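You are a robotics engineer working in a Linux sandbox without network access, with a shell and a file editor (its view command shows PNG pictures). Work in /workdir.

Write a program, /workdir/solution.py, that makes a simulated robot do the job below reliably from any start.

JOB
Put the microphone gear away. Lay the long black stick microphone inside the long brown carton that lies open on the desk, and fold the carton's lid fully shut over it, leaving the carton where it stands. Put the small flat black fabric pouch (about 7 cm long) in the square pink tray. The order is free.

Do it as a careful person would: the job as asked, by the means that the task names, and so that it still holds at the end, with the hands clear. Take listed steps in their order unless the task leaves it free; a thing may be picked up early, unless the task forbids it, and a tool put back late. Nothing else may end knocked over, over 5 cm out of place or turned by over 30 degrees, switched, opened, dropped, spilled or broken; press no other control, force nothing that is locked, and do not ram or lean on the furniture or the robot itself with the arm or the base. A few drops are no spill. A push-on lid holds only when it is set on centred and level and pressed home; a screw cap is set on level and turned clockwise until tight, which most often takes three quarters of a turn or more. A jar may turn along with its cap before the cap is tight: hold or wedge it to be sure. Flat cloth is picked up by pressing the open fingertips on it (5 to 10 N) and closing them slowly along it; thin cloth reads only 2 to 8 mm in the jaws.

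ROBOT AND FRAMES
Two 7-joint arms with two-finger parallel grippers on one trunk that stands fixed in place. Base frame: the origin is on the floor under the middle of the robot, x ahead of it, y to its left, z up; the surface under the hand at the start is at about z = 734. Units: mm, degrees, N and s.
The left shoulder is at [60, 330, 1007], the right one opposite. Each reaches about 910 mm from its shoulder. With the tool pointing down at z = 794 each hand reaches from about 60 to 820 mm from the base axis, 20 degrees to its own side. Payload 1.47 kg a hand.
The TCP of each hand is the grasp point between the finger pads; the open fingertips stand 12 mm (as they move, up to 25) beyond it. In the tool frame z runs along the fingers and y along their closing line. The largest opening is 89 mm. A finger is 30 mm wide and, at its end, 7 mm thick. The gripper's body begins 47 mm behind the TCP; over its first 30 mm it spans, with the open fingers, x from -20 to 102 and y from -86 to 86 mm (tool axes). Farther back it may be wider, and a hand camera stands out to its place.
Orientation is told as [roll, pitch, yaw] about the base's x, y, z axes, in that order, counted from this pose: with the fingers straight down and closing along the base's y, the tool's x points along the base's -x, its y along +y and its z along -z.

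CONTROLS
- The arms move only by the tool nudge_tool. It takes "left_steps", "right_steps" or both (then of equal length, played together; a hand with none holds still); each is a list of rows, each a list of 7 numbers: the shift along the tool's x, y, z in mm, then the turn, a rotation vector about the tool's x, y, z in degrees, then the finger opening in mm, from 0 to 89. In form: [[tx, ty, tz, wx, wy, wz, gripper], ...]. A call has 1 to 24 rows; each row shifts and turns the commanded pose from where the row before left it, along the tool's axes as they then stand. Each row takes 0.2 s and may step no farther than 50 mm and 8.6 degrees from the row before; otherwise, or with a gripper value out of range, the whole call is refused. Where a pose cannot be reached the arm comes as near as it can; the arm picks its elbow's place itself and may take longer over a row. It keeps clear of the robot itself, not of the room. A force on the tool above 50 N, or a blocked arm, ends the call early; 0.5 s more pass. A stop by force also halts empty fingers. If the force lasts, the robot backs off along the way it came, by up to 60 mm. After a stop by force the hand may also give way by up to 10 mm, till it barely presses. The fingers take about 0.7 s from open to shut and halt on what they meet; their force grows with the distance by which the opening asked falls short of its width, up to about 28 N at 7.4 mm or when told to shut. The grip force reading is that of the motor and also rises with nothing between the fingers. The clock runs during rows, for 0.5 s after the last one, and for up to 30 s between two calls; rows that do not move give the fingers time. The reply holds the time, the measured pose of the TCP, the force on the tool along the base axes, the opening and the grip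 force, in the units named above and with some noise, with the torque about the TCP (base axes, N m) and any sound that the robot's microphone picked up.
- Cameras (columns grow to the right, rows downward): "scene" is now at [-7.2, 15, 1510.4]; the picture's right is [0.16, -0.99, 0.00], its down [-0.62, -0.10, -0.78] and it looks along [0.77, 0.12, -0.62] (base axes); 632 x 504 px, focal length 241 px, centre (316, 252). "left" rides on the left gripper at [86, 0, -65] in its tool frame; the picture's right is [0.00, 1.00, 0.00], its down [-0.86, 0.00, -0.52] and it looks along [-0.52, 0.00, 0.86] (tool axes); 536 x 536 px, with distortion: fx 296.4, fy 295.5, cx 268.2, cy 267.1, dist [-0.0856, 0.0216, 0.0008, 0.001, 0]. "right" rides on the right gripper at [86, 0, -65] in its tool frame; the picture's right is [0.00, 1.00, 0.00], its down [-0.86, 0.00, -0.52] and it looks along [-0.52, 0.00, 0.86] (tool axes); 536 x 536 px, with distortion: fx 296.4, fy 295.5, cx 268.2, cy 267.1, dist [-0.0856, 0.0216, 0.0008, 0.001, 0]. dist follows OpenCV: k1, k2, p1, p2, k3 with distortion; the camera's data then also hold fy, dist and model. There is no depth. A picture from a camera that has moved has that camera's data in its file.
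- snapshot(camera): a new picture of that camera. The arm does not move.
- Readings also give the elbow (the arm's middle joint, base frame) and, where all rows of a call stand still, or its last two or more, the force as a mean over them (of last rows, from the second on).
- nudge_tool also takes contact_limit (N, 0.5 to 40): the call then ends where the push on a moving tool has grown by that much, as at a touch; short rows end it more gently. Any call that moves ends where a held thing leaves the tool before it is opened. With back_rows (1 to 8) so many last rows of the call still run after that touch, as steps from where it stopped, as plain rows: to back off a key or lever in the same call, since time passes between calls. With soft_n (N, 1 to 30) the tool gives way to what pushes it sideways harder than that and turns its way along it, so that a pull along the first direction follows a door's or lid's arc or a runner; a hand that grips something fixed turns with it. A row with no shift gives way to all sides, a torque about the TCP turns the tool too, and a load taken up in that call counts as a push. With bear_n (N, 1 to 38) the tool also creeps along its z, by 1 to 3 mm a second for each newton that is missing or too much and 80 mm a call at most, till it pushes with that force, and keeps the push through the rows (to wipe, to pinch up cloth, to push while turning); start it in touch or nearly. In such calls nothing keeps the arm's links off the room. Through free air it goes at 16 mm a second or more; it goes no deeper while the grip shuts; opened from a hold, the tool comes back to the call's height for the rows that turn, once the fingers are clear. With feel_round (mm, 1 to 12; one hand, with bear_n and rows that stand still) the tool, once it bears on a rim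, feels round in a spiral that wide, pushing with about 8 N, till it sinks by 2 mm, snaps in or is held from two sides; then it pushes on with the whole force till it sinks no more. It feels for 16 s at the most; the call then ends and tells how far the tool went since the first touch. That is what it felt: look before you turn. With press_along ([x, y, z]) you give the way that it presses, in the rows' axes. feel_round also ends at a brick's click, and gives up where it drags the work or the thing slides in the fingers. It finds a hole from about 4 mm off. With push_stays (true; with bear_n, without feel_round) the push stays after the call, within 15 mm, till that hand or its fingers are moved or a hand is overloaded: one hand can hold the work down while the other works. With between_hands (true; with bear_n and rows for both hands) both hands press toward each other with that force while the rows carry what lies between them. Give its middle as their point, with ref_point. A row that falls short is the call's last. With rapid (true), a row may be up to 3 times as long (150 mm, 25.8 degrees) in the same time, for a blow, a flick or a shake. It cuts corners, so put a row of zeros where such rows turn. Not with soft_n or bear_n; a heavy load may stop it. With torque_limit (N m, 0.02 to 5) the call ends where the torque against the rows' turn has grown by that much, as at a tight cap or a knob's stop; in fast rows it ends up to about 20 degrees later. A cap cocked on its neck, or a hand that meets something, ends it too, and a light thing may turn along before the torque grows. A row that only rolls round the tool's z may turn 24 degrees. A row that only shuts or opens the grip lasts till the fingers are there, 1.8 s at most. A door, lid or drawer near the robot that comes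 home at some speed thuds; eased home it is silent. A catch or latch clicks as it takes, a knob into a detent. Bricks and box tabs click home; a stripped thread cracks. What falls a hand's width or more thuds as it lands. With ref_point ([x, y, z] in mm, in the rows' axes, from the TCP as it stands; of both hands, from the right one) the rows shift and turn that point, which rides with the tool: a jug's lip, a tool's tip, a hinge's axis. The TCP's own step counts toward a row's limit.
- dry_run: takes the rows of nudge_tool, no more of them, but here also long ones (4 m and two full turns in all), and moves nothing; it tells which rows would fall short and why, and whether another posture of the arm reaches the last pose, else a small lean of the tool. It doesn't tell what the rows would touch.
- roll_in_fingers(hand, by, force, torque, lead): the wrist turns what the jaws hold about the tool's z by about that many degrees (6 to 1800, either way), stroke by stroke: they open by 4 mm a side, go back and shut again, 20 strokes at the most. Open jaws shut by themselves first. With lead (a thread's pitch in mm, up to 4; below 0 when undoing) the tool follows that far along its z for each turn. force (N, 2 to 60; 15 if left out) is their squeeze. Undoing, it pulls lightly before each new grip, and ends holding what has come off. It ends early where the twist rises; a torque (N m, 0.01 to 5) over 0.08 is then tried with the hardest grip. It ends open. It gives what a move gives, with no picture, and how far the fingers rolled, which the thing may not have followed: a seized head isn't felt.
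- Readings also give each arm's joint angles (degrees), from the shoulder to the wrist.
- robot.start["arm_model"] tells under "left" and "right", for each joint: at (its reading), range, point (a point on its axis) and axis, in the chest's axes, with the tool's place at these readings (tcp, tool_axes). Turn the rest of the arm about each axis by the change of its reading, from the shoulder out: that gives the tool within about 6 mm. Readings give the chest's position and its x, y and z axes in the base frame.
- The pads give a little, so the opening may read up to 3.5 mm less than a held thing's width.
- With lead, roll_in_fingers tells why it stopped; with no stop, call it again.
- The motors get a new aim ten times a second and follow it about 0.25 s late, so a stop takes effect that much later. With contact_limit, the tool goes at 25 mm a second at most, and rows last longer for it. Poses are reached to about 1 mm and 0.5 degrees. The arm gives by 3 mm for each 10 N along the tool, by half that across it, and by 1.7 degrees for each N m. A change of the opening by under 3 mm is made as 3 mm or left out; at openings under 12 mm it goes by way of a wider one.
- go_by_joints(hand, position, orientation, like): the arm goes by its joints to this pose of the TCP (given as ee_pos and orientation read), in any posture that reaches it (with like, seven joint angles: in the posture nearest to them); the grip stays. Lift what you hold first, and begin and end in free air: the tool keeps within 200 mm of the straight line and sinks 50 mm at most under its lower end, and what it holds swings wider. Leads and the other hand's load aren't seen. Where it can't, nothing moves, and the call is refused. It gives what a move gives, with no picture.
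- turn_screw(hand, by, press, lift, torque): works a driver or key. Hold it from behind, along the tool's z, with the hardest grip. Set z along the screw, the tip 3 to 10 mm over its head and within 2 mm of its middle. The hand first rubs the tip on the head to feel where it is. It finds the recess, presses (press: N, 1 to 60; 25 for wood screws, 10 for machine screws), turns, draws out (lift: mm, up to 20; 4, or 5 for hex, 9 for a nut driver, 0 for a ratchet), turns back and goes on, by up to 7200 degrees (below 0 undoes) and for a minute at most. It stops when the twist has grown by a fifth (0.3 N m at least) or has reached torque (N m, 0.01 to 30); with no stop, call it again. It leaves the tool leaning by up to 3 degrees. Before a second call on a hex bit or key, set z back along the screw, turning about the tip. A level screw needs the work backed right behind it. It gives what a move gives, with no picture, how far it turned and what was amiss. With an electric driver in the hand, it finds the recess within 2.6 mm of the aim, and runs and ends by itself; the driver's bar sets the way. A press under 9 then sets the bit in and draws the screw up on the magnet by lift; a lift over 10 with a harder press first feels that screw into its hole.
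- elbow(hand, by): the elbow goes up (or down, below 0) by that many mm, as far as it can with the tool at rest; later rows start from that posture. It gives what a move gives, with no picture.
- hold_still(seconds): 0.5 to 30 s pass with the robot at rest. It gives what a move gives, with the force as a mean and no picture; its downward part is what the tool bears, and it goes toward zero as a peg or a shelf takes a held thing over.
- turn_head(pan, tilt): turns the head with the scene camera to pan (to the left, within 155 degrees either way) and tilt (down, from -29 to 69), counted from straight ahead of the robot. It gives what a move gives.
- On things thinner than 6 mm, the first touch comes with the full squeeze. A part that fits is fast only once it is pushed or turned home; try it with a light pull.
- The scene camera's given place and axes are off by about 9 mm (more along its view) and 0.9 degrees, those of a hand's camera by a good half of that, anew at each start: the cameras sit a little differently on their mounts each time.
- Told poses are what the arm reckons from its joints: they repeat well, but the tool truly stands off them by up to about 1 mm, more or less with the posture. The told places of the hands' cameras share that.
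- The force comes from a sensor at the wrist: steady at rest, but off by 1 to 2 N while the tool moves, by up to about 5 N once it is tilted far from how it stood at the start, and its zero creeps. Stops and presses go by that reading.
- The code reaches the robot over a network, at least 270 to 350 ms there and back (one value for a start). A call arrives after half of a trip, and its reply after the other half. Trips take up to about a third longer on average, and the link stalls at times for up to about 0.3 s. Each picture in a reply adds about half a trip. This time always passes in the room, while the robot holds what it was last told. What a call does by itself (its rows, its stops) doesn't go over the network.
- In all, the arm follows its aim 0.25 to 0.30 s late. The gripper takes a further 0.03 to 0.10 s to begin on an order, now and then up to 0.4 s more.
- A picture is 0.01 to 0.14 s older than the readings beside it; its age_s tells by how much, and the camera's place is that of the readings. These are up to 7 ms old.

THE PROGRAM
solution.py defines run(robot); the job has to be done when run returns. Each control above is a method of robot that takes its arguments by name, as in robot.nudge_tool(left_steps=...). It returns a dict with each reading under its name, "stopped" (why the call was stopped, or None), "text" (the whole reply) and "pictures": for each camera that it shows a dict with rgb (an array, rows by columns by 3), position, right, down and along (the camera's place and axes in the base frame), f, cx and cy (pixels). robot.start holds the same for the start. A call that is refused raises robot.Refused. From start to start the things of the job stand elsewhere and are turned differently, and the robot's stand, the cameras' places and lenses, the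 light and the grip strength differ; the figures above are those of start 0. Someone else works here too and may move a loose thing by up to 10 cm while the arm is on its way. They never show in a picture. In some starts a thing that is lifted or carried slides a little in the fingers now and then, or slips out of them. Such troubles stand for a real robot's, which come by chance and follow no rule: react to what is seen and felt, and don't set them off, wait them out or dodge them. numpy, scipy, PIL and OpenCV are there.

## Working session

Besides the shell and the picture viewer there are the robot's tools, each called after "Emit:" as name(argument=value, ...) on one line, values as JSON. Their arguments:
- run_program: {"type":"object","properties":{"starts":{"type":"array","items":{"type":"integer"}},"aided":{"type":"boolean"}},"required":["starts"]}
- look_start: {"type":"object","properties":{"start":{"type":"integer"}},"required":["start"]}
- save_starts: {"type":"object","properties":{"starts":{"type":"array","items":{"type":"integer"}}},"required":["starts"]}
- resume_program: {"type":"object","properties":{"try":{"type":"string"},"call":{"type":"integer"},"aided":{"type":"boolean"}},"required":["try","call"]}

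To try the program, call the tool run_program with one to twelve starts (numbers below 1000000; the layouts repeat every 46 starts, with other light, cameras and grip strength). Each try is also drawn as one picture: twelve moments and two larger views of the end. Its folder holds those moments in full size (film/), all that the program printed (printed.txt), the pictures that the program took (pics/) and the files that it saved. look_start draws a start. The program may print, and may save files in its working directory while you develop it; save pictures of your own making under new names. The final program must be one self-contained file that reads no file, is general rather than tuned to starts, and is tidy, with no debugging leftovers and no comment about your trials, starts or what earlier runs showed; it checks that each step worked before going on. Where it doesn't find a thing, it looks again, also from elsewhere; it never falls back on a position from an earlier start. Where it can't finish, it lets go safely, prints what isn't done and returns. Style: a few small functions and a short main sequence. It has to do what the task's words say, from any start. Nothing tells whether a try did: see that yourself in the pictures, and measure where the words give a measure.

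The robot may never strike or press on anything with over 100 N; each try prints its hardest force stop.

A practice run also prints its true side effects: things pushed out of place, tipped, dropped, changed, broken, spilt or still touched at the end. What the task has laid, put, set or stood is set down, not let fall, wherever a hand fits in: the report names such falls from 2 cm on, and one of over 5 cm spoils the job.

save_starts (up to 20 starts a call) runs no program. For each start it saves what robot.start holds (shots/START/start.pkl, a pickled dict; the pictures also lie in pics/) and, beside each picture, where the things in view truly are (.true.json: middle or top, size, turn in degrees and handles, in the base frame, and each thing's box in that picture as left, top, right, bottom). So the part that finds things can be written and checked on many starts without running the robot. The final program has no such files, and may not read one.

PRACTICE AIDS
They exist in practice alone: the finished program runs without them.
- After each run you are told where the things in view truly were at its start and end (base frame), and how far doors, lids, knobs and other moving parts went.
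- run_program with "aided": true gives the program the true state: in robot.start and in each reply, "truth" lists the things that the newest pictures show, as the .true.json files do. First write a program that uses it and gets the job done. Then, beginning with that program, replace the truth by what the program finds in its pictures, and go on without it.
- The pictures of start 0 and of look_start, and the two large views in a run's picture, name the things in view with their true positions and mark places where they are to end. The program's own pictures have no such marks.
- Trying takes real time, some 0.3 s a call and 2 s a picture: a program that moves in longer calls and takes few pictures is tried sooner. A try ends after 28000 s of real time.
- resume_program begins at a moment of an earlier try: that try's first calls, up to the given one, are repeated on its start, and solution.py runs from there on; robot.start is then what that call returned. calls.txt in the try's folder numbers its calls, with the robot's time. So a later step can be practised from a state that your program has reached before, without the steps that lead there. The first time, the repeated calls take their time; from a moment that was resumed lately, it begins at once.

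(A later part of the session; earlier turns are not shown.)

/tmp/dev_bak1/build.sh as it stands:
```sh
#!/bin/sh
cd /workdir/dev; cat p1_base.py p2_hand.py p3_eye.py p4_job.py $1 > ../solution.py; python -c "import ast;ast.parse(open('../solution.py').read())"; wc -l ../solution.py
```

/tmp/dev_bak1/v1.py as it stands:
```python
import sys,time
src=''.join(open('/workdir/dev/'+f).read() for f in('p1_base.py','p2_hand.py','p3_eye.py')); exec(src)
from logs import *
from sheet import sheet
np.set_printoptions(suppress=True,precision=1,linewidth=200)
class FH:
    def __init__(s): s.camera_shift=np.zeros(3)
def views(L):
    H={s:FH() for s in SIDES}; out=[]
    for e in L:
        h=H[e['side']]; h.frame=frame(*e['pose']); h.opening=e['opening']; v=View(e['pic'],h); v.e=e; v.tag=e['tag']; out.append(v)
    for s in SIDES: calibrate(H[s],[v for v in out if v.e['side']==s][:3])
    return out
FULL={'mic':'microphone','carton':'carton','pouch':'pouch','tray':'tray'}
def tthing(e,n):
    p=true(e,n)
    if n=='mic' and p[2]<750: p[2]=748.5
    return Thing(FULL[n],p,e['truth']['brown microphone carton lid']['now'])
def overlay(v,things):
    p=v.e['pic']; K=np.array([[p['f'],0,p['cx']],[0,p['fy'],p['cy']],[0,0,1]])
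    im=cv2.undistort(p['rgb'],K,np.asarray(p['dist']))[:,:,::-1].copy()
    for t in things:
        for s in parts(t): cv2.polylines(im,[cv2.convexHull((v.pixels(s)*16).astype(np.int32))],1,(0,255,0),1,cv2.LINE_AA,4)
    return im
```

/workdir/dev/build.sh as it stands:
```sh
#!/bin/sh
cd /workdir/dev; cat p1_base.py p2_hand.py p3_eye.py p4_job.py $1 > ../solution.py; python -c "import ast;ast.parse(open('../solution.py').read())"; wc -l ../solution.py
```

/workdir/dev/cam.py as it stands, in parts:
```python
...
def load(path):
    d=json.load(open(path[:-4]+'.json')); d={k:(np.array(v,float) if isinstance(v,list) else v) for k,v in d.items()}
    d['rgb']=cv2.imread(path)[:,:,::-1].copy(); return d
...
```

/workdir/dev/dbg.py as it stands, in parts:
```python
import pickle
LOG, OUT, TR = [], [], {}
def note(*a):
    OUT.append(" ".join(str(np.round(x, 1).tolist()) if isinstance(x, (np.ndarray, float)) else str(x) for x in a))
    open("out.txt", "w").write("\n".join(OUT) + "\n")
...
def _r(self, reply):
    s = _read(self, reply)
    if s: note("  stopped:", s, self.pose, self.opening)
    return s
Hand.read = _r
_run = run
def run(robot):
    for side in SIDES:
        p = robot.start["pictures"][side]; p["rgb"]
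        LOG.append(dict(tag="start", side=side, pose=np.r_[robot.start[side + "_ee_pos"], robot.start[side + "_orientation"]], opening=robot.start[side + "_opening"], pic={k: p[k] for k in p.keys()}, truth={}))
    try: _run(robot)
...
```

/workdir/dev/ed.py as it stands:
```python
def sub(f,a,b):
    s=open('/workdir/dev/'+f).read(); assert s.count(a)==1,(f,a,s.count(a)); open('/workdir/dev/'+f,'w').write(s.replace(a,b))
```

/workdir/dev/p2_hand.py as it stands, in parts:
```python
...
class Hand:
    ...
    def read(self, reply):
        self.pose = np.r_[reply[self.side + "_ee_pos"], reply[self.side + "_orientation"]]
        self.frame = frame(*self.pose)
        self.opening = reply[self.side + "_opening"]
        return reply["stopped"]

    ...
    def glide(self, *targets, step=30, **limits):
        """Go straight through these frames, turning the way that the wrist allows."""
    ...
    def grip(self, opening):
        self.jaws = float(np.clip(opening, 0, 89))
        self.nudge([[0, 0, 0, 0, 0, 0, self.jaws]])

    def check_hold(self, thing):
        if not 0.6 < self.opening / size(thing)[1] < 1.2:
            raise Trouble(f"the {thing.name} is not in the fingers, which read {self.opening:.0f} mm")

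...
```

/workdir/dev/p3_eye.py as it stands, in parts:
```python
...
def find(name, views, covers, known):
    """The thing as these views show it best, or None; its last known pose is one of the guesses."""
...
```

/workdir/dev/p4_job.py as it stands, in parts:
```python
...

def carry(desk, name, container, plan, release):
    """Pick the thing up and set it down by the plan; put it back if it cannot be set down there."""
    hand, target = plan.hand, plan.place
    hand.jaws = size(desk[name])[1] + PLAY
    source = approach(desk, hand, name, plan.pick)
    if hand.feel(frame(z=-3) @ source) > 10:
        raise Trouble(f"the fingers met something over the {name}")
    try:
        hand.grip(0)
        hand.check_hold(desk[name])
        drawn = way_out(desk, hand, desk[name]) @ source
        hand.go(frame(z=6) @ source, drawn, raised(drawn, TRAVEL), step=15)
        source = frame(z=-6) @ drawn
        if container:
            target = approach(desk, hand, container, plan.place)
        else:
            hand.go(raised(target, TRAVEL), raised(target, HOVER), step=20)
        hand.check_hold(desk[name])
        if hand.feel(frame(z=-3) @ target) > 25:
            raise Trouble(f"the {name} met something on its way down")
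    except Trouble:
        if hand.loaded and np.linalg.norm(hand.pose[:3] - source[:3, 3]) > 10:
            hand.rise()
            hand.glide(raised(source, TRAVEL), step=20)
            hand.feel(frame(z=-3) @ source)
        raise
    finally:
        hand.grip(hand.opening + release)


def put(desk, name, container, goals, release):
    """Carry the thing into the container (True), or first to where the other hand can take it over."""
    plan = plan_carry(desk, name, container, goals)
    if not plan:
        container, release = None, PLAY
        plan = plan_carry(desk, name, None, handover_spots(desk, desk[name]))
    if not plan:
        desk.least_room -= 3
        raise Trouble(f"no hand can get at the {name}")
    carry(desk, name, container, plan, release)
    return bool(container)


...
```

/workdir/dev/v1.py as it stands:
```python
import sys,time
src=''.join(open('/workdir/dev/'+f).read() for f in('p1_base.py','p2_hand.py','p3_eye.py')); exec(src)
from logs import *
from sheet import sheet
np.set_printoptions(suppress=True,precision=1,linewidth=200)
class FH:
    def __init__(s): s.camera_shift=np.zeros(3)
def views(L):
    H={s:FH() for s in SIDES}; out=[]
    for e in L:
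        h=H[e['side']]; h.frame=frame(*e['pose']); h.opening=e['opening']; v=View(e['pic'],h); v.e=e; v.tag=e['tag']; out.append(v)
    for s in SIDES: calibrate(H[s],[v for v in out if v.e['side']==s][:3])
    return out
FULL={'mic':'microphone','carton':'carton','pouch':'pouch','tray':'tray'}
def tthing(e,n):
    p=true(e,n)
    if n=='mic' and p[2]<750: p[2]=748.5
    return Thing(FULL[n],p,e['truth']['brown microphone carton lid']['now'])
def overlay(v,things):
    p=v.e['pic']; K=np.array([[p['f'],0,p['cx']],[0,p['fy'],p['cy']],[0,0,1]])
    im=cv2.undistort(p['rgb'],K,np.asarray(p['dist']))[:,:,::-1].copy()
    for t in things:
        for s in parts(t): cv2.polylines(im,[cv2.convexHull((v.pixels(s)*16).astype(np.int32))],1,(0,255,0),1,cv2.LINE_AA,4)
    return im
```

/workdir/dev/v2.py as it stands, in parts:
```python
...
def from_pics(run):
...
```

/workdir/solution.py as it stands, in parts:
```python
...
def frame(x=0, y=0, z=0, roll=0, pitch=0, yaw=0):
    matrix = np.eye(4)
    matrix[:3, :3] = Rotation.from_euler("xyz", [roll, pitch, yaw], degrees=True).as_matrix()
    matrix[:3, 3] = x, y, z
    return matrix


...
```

```bash
cd /workdir/dev; for r in 013_start10 013_start2; do grep SURVEY ../runs/$r/out.txt | head -3 | cut -c1-330; python -c "
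import pickle;L=pickle.load(open('../runs/$r/log.pkl','rb'));print([(e['tag'][:2],e['side'][0],round(e['opening'])) for e in L[:10]])"; done
python - <<'EOF'
from ed import sub
sub('dbg.py','''    if s: note("  stopped:", s, self.pose, self.opening)
''','''    if s: note("  stopped:", s, self.pose, self.opening)
    for t in (reply["truth"] if "truth" in reply.keys() else []):
        if t["name"] in ("pink tray", "brown microphone carton") and "centre" in t:
            was = SEEN.setdefault(t["name"], np.array(t["centre"]))
            if np.linalg.norm(was - t["centre"]) > 0.9:
                note("  MOVED", t["name"], np.array(t["centre"]) - was, "hand", self.side, self.pose, "op", self.opening, "jaws", self.jaws, "force", np.array(reply[self.side + "_force"], float))
                SEEN[t["name"]] = np.array(t["centre"])
''')
sub('dbg.py','''LOG, OUT, TR = [], [], {}''','''LOG, OUT, TR, SEEN = [], [], {}, {}''')
EOF
./build.sh dbg.py
```

```text
SURVEY 4 car [498, 372, 752, 0, 0, 326] lid 114 err [0.5, 7.9, 0.0, -0.4]; tra [752, -170, 749, 0, 0, 180] err [2.0, -0.4, 0.0, 0.4]; mic [588, 0, 748, 0, 0, 34] err [2.2, -0.7, 0.5, 2.9]; pou [434, 47, 754, 0, 0, 144] err [2.2, 1.5, 0.0, -2.8] False False edge 390.0
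SURVEY 12 car [502, 377, 752, 0, 0, 326] lid 113 err [0.9, 8.7, 0.0, 0.1]; tra [752, -170, 749, 0, 0, 0] err [1.8, 0.2, 0.0, 0.2]; mic [494, 368, 748, 0, 0, 326] err [-2.3, 5.6, -3.5, 0.5]; pou [434, 48, 754, 0, 0, 145] err [2.0, 1.6, 0.0, -2.5] True False edge 390.0
SURVEY 18 car [500, 374, 752, 0, 0, 146] lid 0 err [-1.1, 6.1, 0.0, 0.3]; tra [752, -170, 749, 0, 0, 0] err [2.2, -0.2, 0.0, 0.3]; pou [434, 48, 754, 0, 0, 144] err [2.2, 1.6, 0.0, -2.5] True True edge 390.0
[('su', 'l', 89), ('su', 'l', 89), ('su', 'r', 89), ('su', 'r', 89), ('ne', 'l', 42), ('ne', 'l', 42), ('st', 'l', 89), ('st', 'r', 89), ('su', 'l', 89), ('su', 'l', 89)]
SURVEY 4 car [468, 19, 752, 0, 0, 98] lid 119 err [-1.0, 2.1, 0.0, 0.4]; tra [750, -169, 749, 0, 0, 180] err [-0.2, 0.7, 0.0, 0.0]; mic [459, -232, 748, 0, 0, 30] err [1.1, -0.1, 0.5, 0.2]; pou [609, 95, 754, 0, 0, 132] err [-0.2, 1.3, 0.0, -0.0] False False edge 390.0
SURVEY 12 car [468, 19, 752, 0, 0, 98] lid 119 err [-1.1, 2.1, 0.0, 0.1]; tra [750, -169, 749, 0, 0, 0] err [0.1, 1.2, 0.0, 0.1]; mic [594, 87, 748, 0, 0, 312] err [-0.4, 1.3, 0.5, -0.4]; pou [611, 95, 754, 0, 0, 131] err [-0.8, -1.7, 0.0, -0.8] False False edge 390.0
SURVEY 16 car [468, 18, 752, 0, 0, 98] lid 119 err [-0.6, 1.4, 0.0, -0.0]; tra [749, -169, 749, 0, 0, 0] err [-0.9, 1.0, 0.0, 0.0]; mic [594, 86, 748, 0, 0, 312] err [-0.2, 0.0, 0.5, 0.2]; pou [611, 95, 754, 0, 0, 130] err [-0.8, -1.9, 0.0, -1.7] False False edge 390.0
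[('su', 'l', 89), ('su', 'l', 89), ('su', 'r', 89), ('su', 'r', 89), ('ne', 'r', 42), ('ne', 'r', 42), ('st', 'l', 89), ('st', 'r', 89), ('su', 'l', 89), ('su', 'l', 89)]
761 ../solution.py
```

Emit:
run_program(starts=[127,133,123,130,135,136], aided=true)

```text
start 127: the program ran to its end; ended at 204 s after 98 calls; force stops 0; side effects: none; picture: runs/017_start127/film.png
truly, at the start (base frame, mm): shotgun microphone middle [447.0, -206.0, 748.0], turned -110.0 degrees; brown microphone carton middle [448.0, 292.0, 752.0], turned -176.0 degrees; black microphone pouch middle [350.0, -83.0, 754.0], turned -3.0 degrees; pink tray top [700.0, -170.0, 737.0], turned -90.0 degrees; brown microphone carton lid middle [452.0, 242.0, 802.0], turned to 120.0 degrees (shut 0.0, open 170.0); rechargeable battery middle [647.0, 500.0, 745.0], turned -94.0 degrees; tester key middle [658.0, 253.0, 754.0], slid to -0.0 (shut 0.0, open 2.0); rechargeable battery middle [685.0, 500.0, 745.0], turned -90.0 degrees; battery dish middle [685.0, 500.0, 740.0], turned -90.0 degrees; battery charger switch middle [730.0, 406.0, 758.0], slid to 0.0 (shut 0.0, open 12.0); battery tester middle [685.0, 270.0, 748.0], turned -90.0 degrees; gain dial middle [672.0, -44.0, 775.0], turned to 120.0 degrees (shut 0.0, open 240.0); rechargeable battery middle [723.0, 500.0, 745.0], turned -86.0 degrees; recorder power switch middle [670.0, 22.0, 768.0], slid to 0.0 (shut 0.0, open 12.0); record key middle [686.0, -16.0, 766.0], slid to -0.0 (shut 0.0, open 2.0); battery charger middle [770.0, 400.0, 749.0], turned -90.0 degrees
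truly, at the end (base frame, mm): brown microphone carton middle [448.0, 291.0, 752.0], turned -176.0 degrees; black microphone pouch middle [686.0, -170.0, 758.0], turned -90.0 degrees; pink tray top [700.0, -170.0, 737.0], turned -90.0 degrees; brown microphone carton lid middle [448.0, 291.0, 771.0], turned to -0.0 degrees (shut 0.0, open 170.0); rubber stamp middle [520.0, -420.0, 773.0], turned -80.0 degrees; ink pad middle [490.0, -600.0, 742.0], turned -90.0 degrees
truly, parts that move: brown microphone carton lid turns from 0 (shut) to 170 (open) degrees: 120 at the start, -0 to 122.2 on the way, -0 at the end; tester key slides from 0 (shut) to 2 (open) mm: -0 at the start, -0 to -0 on the way, -0 at the end; battery charger switch slides from 0 (shut) to 12 (open) mm: 0 at the start, 0 to 0 on the way, 0 at the end; gain dial turns from 0 (shut) to 240 (open) degrees: 120 at the start, 120 to 120 on the way, 120 at the end; recorder power switch slides from 0 (shut) to 12 (open) mm: 0 at the start, 0 to 0 on the way, 0 at the end; record key slides from 0 (shut) to 2 (open) mm: -0 at the start, -0 to -0 on the way, -0 at the end; spare microphone box lid turns from 0 (shut) to 170 (open) degrees: -0 at the start, -0 to -0 on the way, -0 at the end; stapler arm turns from 0 (shut) to 9 (open) degrees: -0 at the start, -0 to -0 on the way, -0 at the end
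Done.

start 133: the program ran to its end; ended at 207 s after 98 calls; force stops 0; side effects: none; picture: runs/017_start133/film.png
truly, at the start (base frame, mm): shotgun microphone middle [506.0, -102.0, 748.0], turned -41.0 degrees; brown microphone carton middle [547.0, 227.0, 752.0], turned 115.0 degrees; black microphone pouch middle [661.0, -97.0, 754.0], turned 20.0 degrees; pink tray top [800.0, -120.0, 737.0], turned -90.0 degrees; brown microphone carton lid middle [502.0, 206.0, 802.0], turned to 120.0 degrees (shut 0.0, open 170.0); tester key middle [758.0, 303.0, 754.0], slid to -0.0 (shut 0.0, open 2.0); battery tester middle [785.0, 320.0, 748.0], turned -90.0 degrees
truly, at the end (base frame, mm): brown microphone carton middle [546.0, 226.0, 752.0], turned 115.0 degrees; black microphone pouch middle [787.0, -121.0, 758.0], turned -60.0 degrees; pink tray top [801.0, -121.0, 737.0], turned -90.0 degrees; brown microphone carton lid middle [546.0, 226.0, 771.0], turned to -0.0 degrees (shut 0.0, open 170.0); ink pad middle [590.0, -550.0, 742.0], turned -90.0 degrees; rubber stamp middle [620.0, -370.0, 773.0], turned -80.0 degrees
truly, parts that move: brown microphone carton lid turns from 0 (shut) to 170 (open) degrees: 120 at the start, -0 to 122.3 on the way, -0 at the end; tester key slides from 0 (shut) to 2 (open) mm: -0 at the start, -0 to -0 on the way, -0 at the end; recorder power switch slides from 0 (shut) to 12 (open) mm: 0 at the start, 0 to 0 on the way, 0 at the end; gain dial turns from 0 (shut) to 240 (open) degrees: 120 at the start, 120 to 120 on the way, 120 at the end; record key slides from 0 (shut) to 2 (open) mm: -0 at the start, -0 to -0 on the way, -0 at the end; spare microphone box lid turns from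 0 (shut) to 170 (open) degrees: -0 at the start, -0 to -0 on the way, -0 at the end; stapler arm turns from 0 (shut) to 9 (open) degrees: -0 at the start, -0 to -0 on the way, -0 at the end; microphone head turns from 0 (shut) to 60 (open) degrees: 0 at the start, 0 to 0 on the way, 0 at the end
Done.

start 123: the program ran to its end; ended at 203 s after 98 calls; force stops 0; side effects: none; picture: runs/017_start123/film.png
truly, at the start (base frame, mm): shotgun microphone middle [487.0, -175.0, 748.0], turned -83.0 degrees; brown microphone carton middle [566.0, 241.0, 752.0], turned 120.0 degrees; black microphone pouch middle [474.0, 69.0, 754.0], turned 10.0 degrees; pink tray top [800.0, -170.0, 737.0], turned -90.0 degrees; brown microphone carton lid middle [523.0, 216.0, 802.0], turned to 120.0 degrees (shut 0.0, open 170.0); tester key middle [758.0, 253.0, 754.0], slid to -0.0 (shut 0.0, open 2.0)
truly, at the end (base frame, mm): brown microphone carton middle [566.0, 241.0, 752.0], turned 120.0 degrees; black microphone pouch middle [789.0, -171.0, 758.0], turned -89.0 degrees; pink tray top [800.0, -170.0, 737.0], turned -90.0 degrees; brown microphone carton lid middle [566.0, 241.0, 771.0], turned to -0.0 degrees (shut 0.0, open 170.0); ink pad middle [590.0, -600.0, 742.0], turned -90.0 degrees; rubber stamp middle [620.0, -420.0, 773.0], turned -80.0 degrees
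truly, parts that move: brown microphone carton lid turns from 0 (shut) to 170 (open) degrees: 120 at the start, -0 to 121.4 on the way, -0 at the end; tester key slides from 0 (shut) to 2 (open) mm: -0 at the start, -0 to -0 on the way, -0 at the end; recorder power switch slides from 0 (shut) to 12 (open) mm: 0 at the start, 0 to 0 on the way, 0 at the end; record key slides from 0 (shut) to 2 (open) mm: -0 at the start, -0 to -0 on the way, -0 at the end; gain dial turns from 0 (shut) to 240 (open) degrees: 120 at the start, 120 to 120 on the way, 120 at the end; battery charger switch slides from 0 (shut) to 12 (open) mm: 0 at the start, 0 to 0 on the way, 0 at the end; spare microphone box lid turns from 0 (shut) to 170 (open) degrees: -0 at the start, -0 to -0 on the way, -0 at the end; stapler arm turns from 0 (shut) to 9 (open) degrees: -0 at the start, -0 to -0 on the way, -0 at the end
Done.

start 130: the program ran to its end; ended at 210 s after 98 calls; force stops 0; side effects: none; picture: runs/017_start130/film.png
truly, at the start (base frame, mm): shotgun microphone middle [411.0, 39.0, 748.0], turned -94.0 degrees; brown microphone carton middle [602.0, 304.0, 752.0], turned -80.0 degrees; black microphone pouch middle [526.0, 55.0, 754.0], turned -171.0 degrees; pink tray top [750.0, -120.0, 737.0], turned -90.0 degrees; brown microphone carton lid middle [651.0, 312.0, 802.0], turned to 120.0 degrees (shut 0.0, open 170.0); gain dial middle [722.0, 6.0, 775.0], turned to 120.0 degrees (shut 0.0, open 240.0); record key middle [736.0, 34.0, 766.0], slid to -0.0 (shut 0.0, open 2.0); recorder power switch middle [720.0, 72.0, 768.0], slid to 0.0 (shut 0.0, open 12.0); pink tray middle [750.0, -120.0, 749.0], turned -90.0 degrees; voice recorder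 middle [760.0, 40.0, 749.0], turned -90.0 degrees; desk microphone plug middle [806.0, 70.0, 771.0], turned -90.0 degrees; memory card middle [806.0, 16.0, 751.0], turned -90.0 degrees; spare microphone box lid middle [730.0, -280.0, 763.0], turned to -0.0 degrees (shut 0.0, open 170.0); spare lavalier microphone box middle [730.0, -280.0, 748.0], turned -98.0 degrees; rubber stamp middle [570.0, -370.0, 773.0], turned -80.0 degrees
truly, at the end (base frame, mm): brown microphone carton middle [602.0, 304.0, 752.0], turned -80.0 degrees; black microphone pouch middle [759.0, -120.0, 758.0], turned 120.0 degrees; pink tray top [750.0, -120.0, 737.0], turned -90.0 degrees; brown microphone carton lid middle [602.0, 304.0, 771.0], turned to -0.0 degrees (shut 0.0, open 170.0); ink pad middle [540.0, -550.0, 742.0], turned -90.0 degrees; rubber stamp middle [570.0, -370.0, 773.0], turned -80.0 degrees
truly, parts that move: brown microphone carton lid turns from 0 (shut) to 170 (open) degrees: 120 at the start, -0 to 120.5 on the way, -0 at the end; gain dial turns from 0 (shut) to 240 (open) degrees: 120 at the start, 120 to 120 on the way, 120 at the end; record key slides from 0 (shut) to 2 (open) mm: -0 at the start, -0 to -0 on the way, -0 at the end; recorder power switch slides from 0 (shut) to 12 (open) mm: 0 at the start, 0 to 0 on the way, 0 at the end; spare microphone box lid turns from 0 (shut) to 170 (open) degrees: -0 at the start, -0 to -0 on the way, -0 at the end; microphone head turns from 0 (shut) to 60 (open) degrees: 0 at the start, 0 to 0 on the way, 0 at the end; tester key slides from 0 (shut) to 2 (open) mm: -0 at the start, -0 to -0 on the way, -0 at the end; stapler arm turns from 0 (shut) to 9 (open) degrees: -0 at the start, -0 to -0 on the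 way, -0 at the end
Done.

start 135: the program ran to its end; ended at 204 s after 98 calls; force stops 0; side effects: none; picture: runs/017_start135/film.png
truly, at the start (base frame, mm): shotgun microphone middle [493.0, -198.0, 748.0], turned -28.0 degrees; brown microphone carton middle [546.0, 329.0, 752.0], turned 84.0 degrees; black microphone pouch middle [566.0, 83.0, 754.0], turned 180.0 degrees; pink tray top [700.0, -120.0, 737.0], turned -90.0 degrees; brown microphone carton lid middle [496.0, 335.0, 802.0], turned to 120.0 degrees (shut 0.0, open 170.0); tester key middle [658.0, 303.0, 754.0], slid to -0.0 (shut 0.0, open 2.0); rechargeable battery middle [647.0, 550.0, 745.0], turned -94.0 degrees; battery tester middle [685.0, 320.0, 748.0], turned -90.0 degrees; rechargeable battery middle [685.0, 550.0, 745.0], turned -90.0 degrees; battery charger switch middle [730.0, 456.0, 758.0], slid to 0.0 (shut 0.0, open 12.0); battery dish middle [685.0, 550.0, 740.0], turned -90.0 degrees; gain dial middle [672.0, 6.0, 775.0], turned to 120.0 degrees (shut 0.0, open 240.0); rechargeable battery middle [723.0, 550.0, 745.0], turned -86.0 degrees; recorder power switch middle [670.0, 72.0, 768.0], slid to 0.0 (shut 0.0, open 12.0); record key middle [686.0, 34.0, 766.0], slid to -0.0 (shut 0.0, open 2.0); battery charger middle [770.0, 450.0, 749.0], turned -90.0 degrees
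truly, at the end (base frame, mm): brown microphone carton middle [547.0, 329.0, 752.0], turned 84.0 degrees; black microphone pouch middle [689.0, -119.0, 758.0], turned 120.0 degrees; pink tray top [700.0, -119.0, 737.0], turned -90.0 degrees; brown microphone carton lid middle [547.0, 329.0, 771.0], turned to -0.0 degrees (shut 0.0, open 170.0); ink pad middle [490.0, -550.0, 742.0], turned -90.0 degrees; rubber stamp middle [520.0, -370.0, 773.0], turned -80.0 degrees
truly, parts that move: brown microphone carton lid turns from 0 (shut) to 170 (open) degrees: 120 at the start, -0 to 120.6 on the way, -0 at the end; tester key slides from 0 (shut) to 2 (open) mm: -0 at the start, -0 to -0 on the way, -0 at the end; battery charger switch slides from 0 (shut) to 12 (open) mm: 0 at the start, 0 to 0 on the way, 0 at the end; gain dial turns from 0 (shut) to 240 (open) degrees: 120 at the start, 120 to 120 on the way, 120 at the end; recorder power switch slides from 0 (shut) to 12 (open) mm: 0 at the start, 0 to 0 on the way, 0 at the end; record key slides from 0 (shut) to 2 (open) mm: -0 at the start, -0 to -0 on the way, -0 at the end; spare microphone box lid turns from 0 (shut) to 170 (open) degrees: -0 at the start, -0 to -0 on the way, -0 at the end; stapler arm turns from 0 (shut) to 9 (open) degrees: -0 at the start, -0 to -0 on the way, -0 at the end
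Done.

start 136: the program ran to its end; ended at 198 s after 98 calls; force stops 0; side effects: none; picture: runs/017_start136/film.png
truly, at the start (base frame, mm): shotgun microphone middle [597.0, -154.0, 748.0], turned 100.0 degrees; brown microphone carton middle [571.0, 210.0, 752.0], turned 84.0 degrees; black microphone pouch middle [594.0, 19.0, 754.0], turned 153.0 degrees; pink tray top [750.0, -170.0, 737.0], turned -90.0 degrees; brown microphone carton lid middle [521.0, 215.0, 802.0], turned to 120.0 degrees (shut 0.0, open 170.0); gain dial middle [722.0, -44.0, 775.0], turned to 120.0 degrees (shut 0.0, open 240.0); recorder power switch middle [720.0, 22.0, 768.0], slid to 0.0 (shut 0.0, open 12.0); record key middle [736.0, -16.0, 766.0], slid to -0.0 (shut 0.0, open 2.0); rubber stamp middle [570.0, -420.0, 773.0], turned -80.0 degrees; pink tray middle [750.0, -170.0, 749.0], turned -90.0 degrees; voice recorder middle [760.0, -10.0, 749.0], turned -90.0 degrees; spare microphone box lid middle [730.0, -330.0, 763.0], turned to -0.0 degrees (shut 0.0, open 170.0)
truly, at the end (base frame, mm): brown microphone carton middle [569.0, 210.0, 752.0], turned 85.0 degrees; black microphone pouch middle [737.0, -171.0, 758.0], turned 90.0 degrees; pink tray top [751.0, -169.0, 737.0], turned -90.0 degrees; brown microphone carton lid middle [569.0, 210.0, 771.0], turned to -0.0 degrees (shut 0.0, open 170.0); rubber stamp middle [570.0, -420.0, 773.0], turned -80.0 degrees; ink pad middle [540.0, -600.0, 742.0], turned -90.0 degrees
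truly, parts that move: brown microphone carton lid turns from 0 (shut) to 170 (open) degrees: 120 at the start, -0 to 122.7 on the way, -0 at the end; gain dial turns from 0 (shut) to 240 (open) degrees: 120 at the start, 120 to 120 on the way, 120 at the end; recorder power switch slides from 0 (shut) to 12 (open) mm: 0 at the start, 0 to 0 on the way, 0 at the end; record key slides from 0 (shut) to 2 (open) mm: -0 at the start, -0 to -0 on the way, -0 at the end; spare microphone box lid turns from 0 (shut) to 170 (open) degrees: -0 at the start, -0 to -0 on the way, -0 at the end; tester key slides from 0 (shut) to 2 (open) mm: -0 at the start, -0 to -0 on the way, -0 at the end; stapler arm turns from 0 (shut) to 9 (open) degrees: -0 at the start, -0 to -0 on the way, -0 at the end; battery charger switch slides from 0 (shut) to 12 (open) mm: 0 at the start, 0 to 0 on the way, 0 at the end
Done.
```

```bash
cd /workdir/runs; for r in 017_*; do echo == $r; grep -A14 "plan pouch" $r/out.txt | grep -v "again\|way\|SURVEY" | cut -c1-230; grep "MOVED brown" $r/out.txt | cut -c1-200; done; for s in 123 130 135 136; do diff <(cut -d' ' -f4 016_start$s/calls.txt) <(cut -d' ' -f4 017_start$s/calls.txt) | wc -l; done
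```

```text
== 017_start123
 plan pouch tray right 2.0 [-2.7, 0.0, 8.4, 0.0, 18.0, 180.0] [17.7, 0.0, 16.4, -0.0, 18.0, -0.0]
  stopped: stopped in row 19 (right hand): the force on the tool changed by as much as was asked; the commanded pose now lies on the row's line, as far along as the tool got [475.8, 65.0, 762.3, 0.0, 17.6, -79.5] 24.9
  feel right 2.9 [475.8, 65.0, 762.3, 0.0, 17.6, -79.5] op 24.9
  hold 10.9
  hold 10.9
  stopped: stopped in row 18 (right hand): the force on the tool changed by as much as was asked; the commanded pose now lies on the row's line, as far along as the tool got [784.3, -171.4, 766.3, 0.0, 17.9, -179.6] 10.9
  feel right 4.0 [784.3, -171.4, 766.3, 0.0, 17.9, -179.6] op 10.9
== 017_start127
 plan pouch tray right 0.3 [0.0, 0.0, 5.0, 0.0, 0.0, 180.0] [-15.0, 0.0, 13.0, 0.0, 0.0, 180.0]
  stopped: stopped in row 20 (right hand): the force on the tool changed by as much as was asked; the commanded pose now lies on the row's line, as far along as the tool got [351.0, -82.3, 759.2, -0.2, 0.0, -93.7] 24.9
  feel right 3.2 [351.0, -82.3, 759.2, -0.2, 0.0, -93.7] op 24.9
  hold 10.8
  hold 10.8
  stopped: stopped in row 19 (right hand): the force on the tool changed by as much as was asked; the commanded pose now lies on the row's line, as far along as the tool got [686.7, -170.5, 763.2, 0.0, 0.3, -180.0] 10.8
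  feel right 4.2 [686.7, -170.5, 763.2, 0.0, 0.3, -180.0] op 10.8
  MOVED brown microphone carton [0.0, -1.0, 0.0] hand left [453.2, 310.7, 883.7, 9.0, 0.0, -175.5] op 32.7 jaws 32.8 force [0.3, 0.2, -0.2]
== 017_start130
 plan pouch tray right 1.6 [-2.7, 0.0, 8.4, 0.0, 18.0, 180.0] [17.4, 1.4, 16.4, 0.0, 18.0, 30.0]
  stopped: stopped in row 19 (right hand): the force on the tool changed by as much as was asked; the commanded pose now lies on the row's line, as far along as the tool got [528.4, 52.8, 762.6, 0.0, 17.8, -80.7] 24.8
  feel right 3.2 [528.4, 52.8, 762.6, 0.0, 17.8, -80.7] op 24.8
  hold 11.2
  hold 11.2
  stopped: stopped in row 18 (right hand): the force on the tool changed by as much as was asked; the commanded pose now lies on the row's line, as far along as the tool got [756.8, -121.5, 766.7, 0.1, 18.3, -150.0] 11.2
  MOVED pink tray [1.0, 0.0, 0.0] hand right [756.8, -121.5, 766.7, 0.1, 18.3, -150.0] op 11.2 jaws 0.0 force [0.5, -0.4, 0.6]
  feel right 4.4 [756.8, -121.5, 766.7, 0.1, 18.3, -150.0] op 11.2
  MOVED pink tray [-1.0, 0.0, 0.0] hand right [756.4, -121.6, 766.6, 0.1, 18.2, -150.0] op 24.1 jaws 24.2 force [0.7, -0.6, 0.1]
  MOVED brown microphone carton [1.0, 0.0, 0.0] hand left [603.2, 293.8, 762.6, -9.2, 0.2, 100.1] op 28.7 jaws 0.0 force [0.1, 0.3, -0.7]
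  MOVED brown microphone carton [-1.0, 0.0, 0.0] hand left [583.6, 290.5, 884.6, -9.2, 0.1, 100.0] op 33.2 jaws 32.7 force [-0.1, 0.1, -0.4]
== 017_start133
 plan pouch tray right 3.5 [-2.7, 0.0, 8.4, 0.0, 18.0, 180.0] [17.4, 1.4, 16.4, 0.0, 18.0, 30.0]
  stopped: stopped in row 19 (right hand): the force on the tool changed by as much as was asked; the commanded pose now lies on the row's line, as far along as the tool got [662.8, -102.5, 762.9, 0.0, 17.9, -70.1] 24.8
  feel right 3.6 [662.8, -102.5, 762.9, 0.0, 17.9, -70.1] op 24.8
  hold 10.8
  hold 10.8
  stopped: stopped in row 19 (right hand): the force on the tool changed by as much as was asked; the commanded pose now lies on the row's line, as far along as the tool got [784.7, -123.6, 766.7, 0.0, 18.0, -150.1] 10.8
  MOVED pink tray [1.0, 0.0, 0.0] hand right [784.7, -123.6, 766.7, 0.0, 18.0, -150.1] op 10.8 jaws 0.0 force [-0.1, -0.6, 0.4]
  feel right 4.3 [784.7, -123.6, 766.7, 0.0, 18.0, -150.1] op 10.8
  MOVED pink tray [0.0, -1.0, 0.0] hand right [783.6, -123.8, 766.8, 0.0, 18.0, -150.1] op 23.6 jaws 23.8 force [0.0, -0.6, 0.4]
  MOVED brown microphone carton [-1.0, -1.0, 0.0] hand left [548.6, 221.0, 764.3, 8.8, -0.1, 115.2] op 32.4 jaws 32.8 force [0.7, 0.0, 0.7]
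== 017_start135
 plan pouch tray right 1.1 [-14.0, 0.0, 5.0, 0.0, 0.0, 180.0] [-27.1, -7.0, 13.0, 0.0, 0.0, -150.0]
  stopped: stopped in row 20 (right hand): the force on the tool changed by as much as was asked; the commanded pose now lies on the row's line, as far along as the tool got [566.7, 68.5, 759.4, 0.0, -0.2, -90.7] 24.8
  feel right 3.4 [566.7, 68.5, 759.4, 0.0, -0.2, -90.7] op 24.8
  hold 10.8
  hold 10.8
  stopped: stopped in row 19 (right hand): the force on the tool changed by as much as was asked; the commanded pose now lies on the row's line, as far along as the tool got [676.9, -126.9, 763.0, 0.0, 0.0, -149.6] 10.8
  feel right 4.0 [676.9, -126.9, 763.0, 0.0, 0.0, -149.6] op 10.8
  MOVED pink tray [0.0, 1.0, 0.0] hand right [676.9, -126.9, 763.2, 0.0, 0.0, -149.6] op 23.7 jaws 23.8 force [-0.4, 0.3, -0.1]
  MOVED brown microphone carton [1.0, 0.0, 0.0] hand left [567.3, 331.9, 883.8, -9.8, 17.5, -99.3] op 32.4 jaws 32.8 force [0.6, -0.7, 0.1]
== 017_start136
 plan pouch tray right 1.2 [-2.7, 0.0, 8.4, 0.0, 18.0, 180.0] [17.7, 0.0, 16.4, -0.0, 18.0, -0.0]
  stopped: stopped in row 19 (right hand): the force on the tool changed by as much as was asked; the commanded pose now lies on the row's line, as far along as the tool got [595.6, 14.7, 762.2, 0.0, 17.6, -120.0] 24.8
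  feel right 3.1 [595.6, 14.7, 762.2, 0.0, 17.6, -120.0] op 24.8
  hold 10.8
  hold 10.8
  stopped: stopped in row 18 (right hand): the force on the tool changed by as much as was asked; the commanded pose now lies on the row's line, as far along as the tool got [733.4, -171.2, 766.5, 0.2, 17.9, 179.4] 10.8
  feel right 4.1 [733.4, -171.2, 766.5, 0.2, 17.9, 179.4] op 10.8
  MOVED pink tray [0.0, 1.0, 0.0] hand right [733.4, -171.1, 766.5, 0.2, 18.0, 179.4] op 23.6 jaws 23.8 force [0.2, -1.1, 1.1]
  MOVED pink tray [1.0, 0.0, 0.0] hand right [733.1, -171.1, 884.3, 0.1, 17.7, 179.4] op 23.6 jaws 23.8 force [0.2, -0.3, 1.0]
  MOVED brown microphone carton [-2.0, 0.0, 0.0] hand left [570.7, 224.5, 767.0, 9.8, 17.6, 87.8] op 32.0 jaws 32.8 force [0.4, 0.4, 2.0]
0
0
0
0
```

```bash
cd /workdir/dev; cat > t24.py <<'EOF'
from v2 import *
exec(open('p4_job.py').read())
ims=[]
for run in sys.argv[1:]:
    L=from_pics(run); V=views(L); S=[v for v in V if v.tag=='survey']
    out=[]
    for k in range(0,len(S),4):
        t=find('tray',S[k:k+4],[],None); out.append(t.pose[[0,1,5]])
    print(run,*out)
EOF
python t24.py 016_start123 016_start130 016_start132 016_start135 016_start136
```

```text
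016_start123 [ 800.9 -169.7   -0.3] [ 800.9 -169.8  180.2] [ 801.1 -169.6  179.9] [ 800.3 -176.9  179.8]
016_start130 [ 750.6 -121.3   -0.2] [ 751.  -121.3  180. ] [ 750.7 -121.8  180. ] [ 748.4 -115.5    0.2]
016_start132 [ 755.7 -170.4  180.2] [ 762.2 -170.5  179.3] [ 762.3 -164.8  178.3] [ 763.  -164.9   -2. ] [ 763.3 -165.   178.3]
016_start135 [ 703.6 -121.4   -0.2] [ 704.1 -121.4  179.9] [ 704.1 -121.3   -0.3] [ 702.2 -119.   178.7]
016_start136 [ 750.1 -171.3   -0.2] [ 750.8 -171.    -0.2] [ 750.9 -170.9   -0. ] [ 752.  -173.9  180.3]
```

```bash
cd /workdir/dev; python - <<'EOF'
from ed import sub
sub('p4_job.py','''    finally:
        hand.grip(hand.opening + release)
''','''    finally:
        hand.release(release)
''')
sub('p2_hand.py','''    def check_hold(self, thing):''','''    def release(self, play):
        """Ease the fingertips off the ground, so that they drag nothing, and open them by this much."""
        self.glide(frame(z=2) @ self.frame)
        self.grip(self.opening + play)

    def check_hold(self, thing):''')
s=open('p4_job.py').read()
s=s.replace('plan, release)','plan, play)').replace('goals, release)','goals, play)').replace('container, release = None','container, play = None').replace('hand.release(release)','hand.release(play)')
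open('p4_job.py','w').write(s)
EOF
grep -n "release\|play" p2_hand.py p4_job.py; ./build.sh; cp ../solution.py sol_v2.py; python -m pyflakes ../solution.py 2>&1 | head
```

```text
p2_hand.py:89:    def release(self, play):
p2_hand.py:92:        self.grip(self.opening + play)
p4_job.py:191:def carry(desk, name, container, plan, play):
p4_job.py:218:        hand.release(play)
p4_job.py:221:def put(desk, name, container, goals, play):
p4_job.py:225:        container, play = None, PLAY
p4_job.py:230:    carry(desk, name, container, plan, play)
713 ../solution.py
python3.13: No module named pyflakes
```

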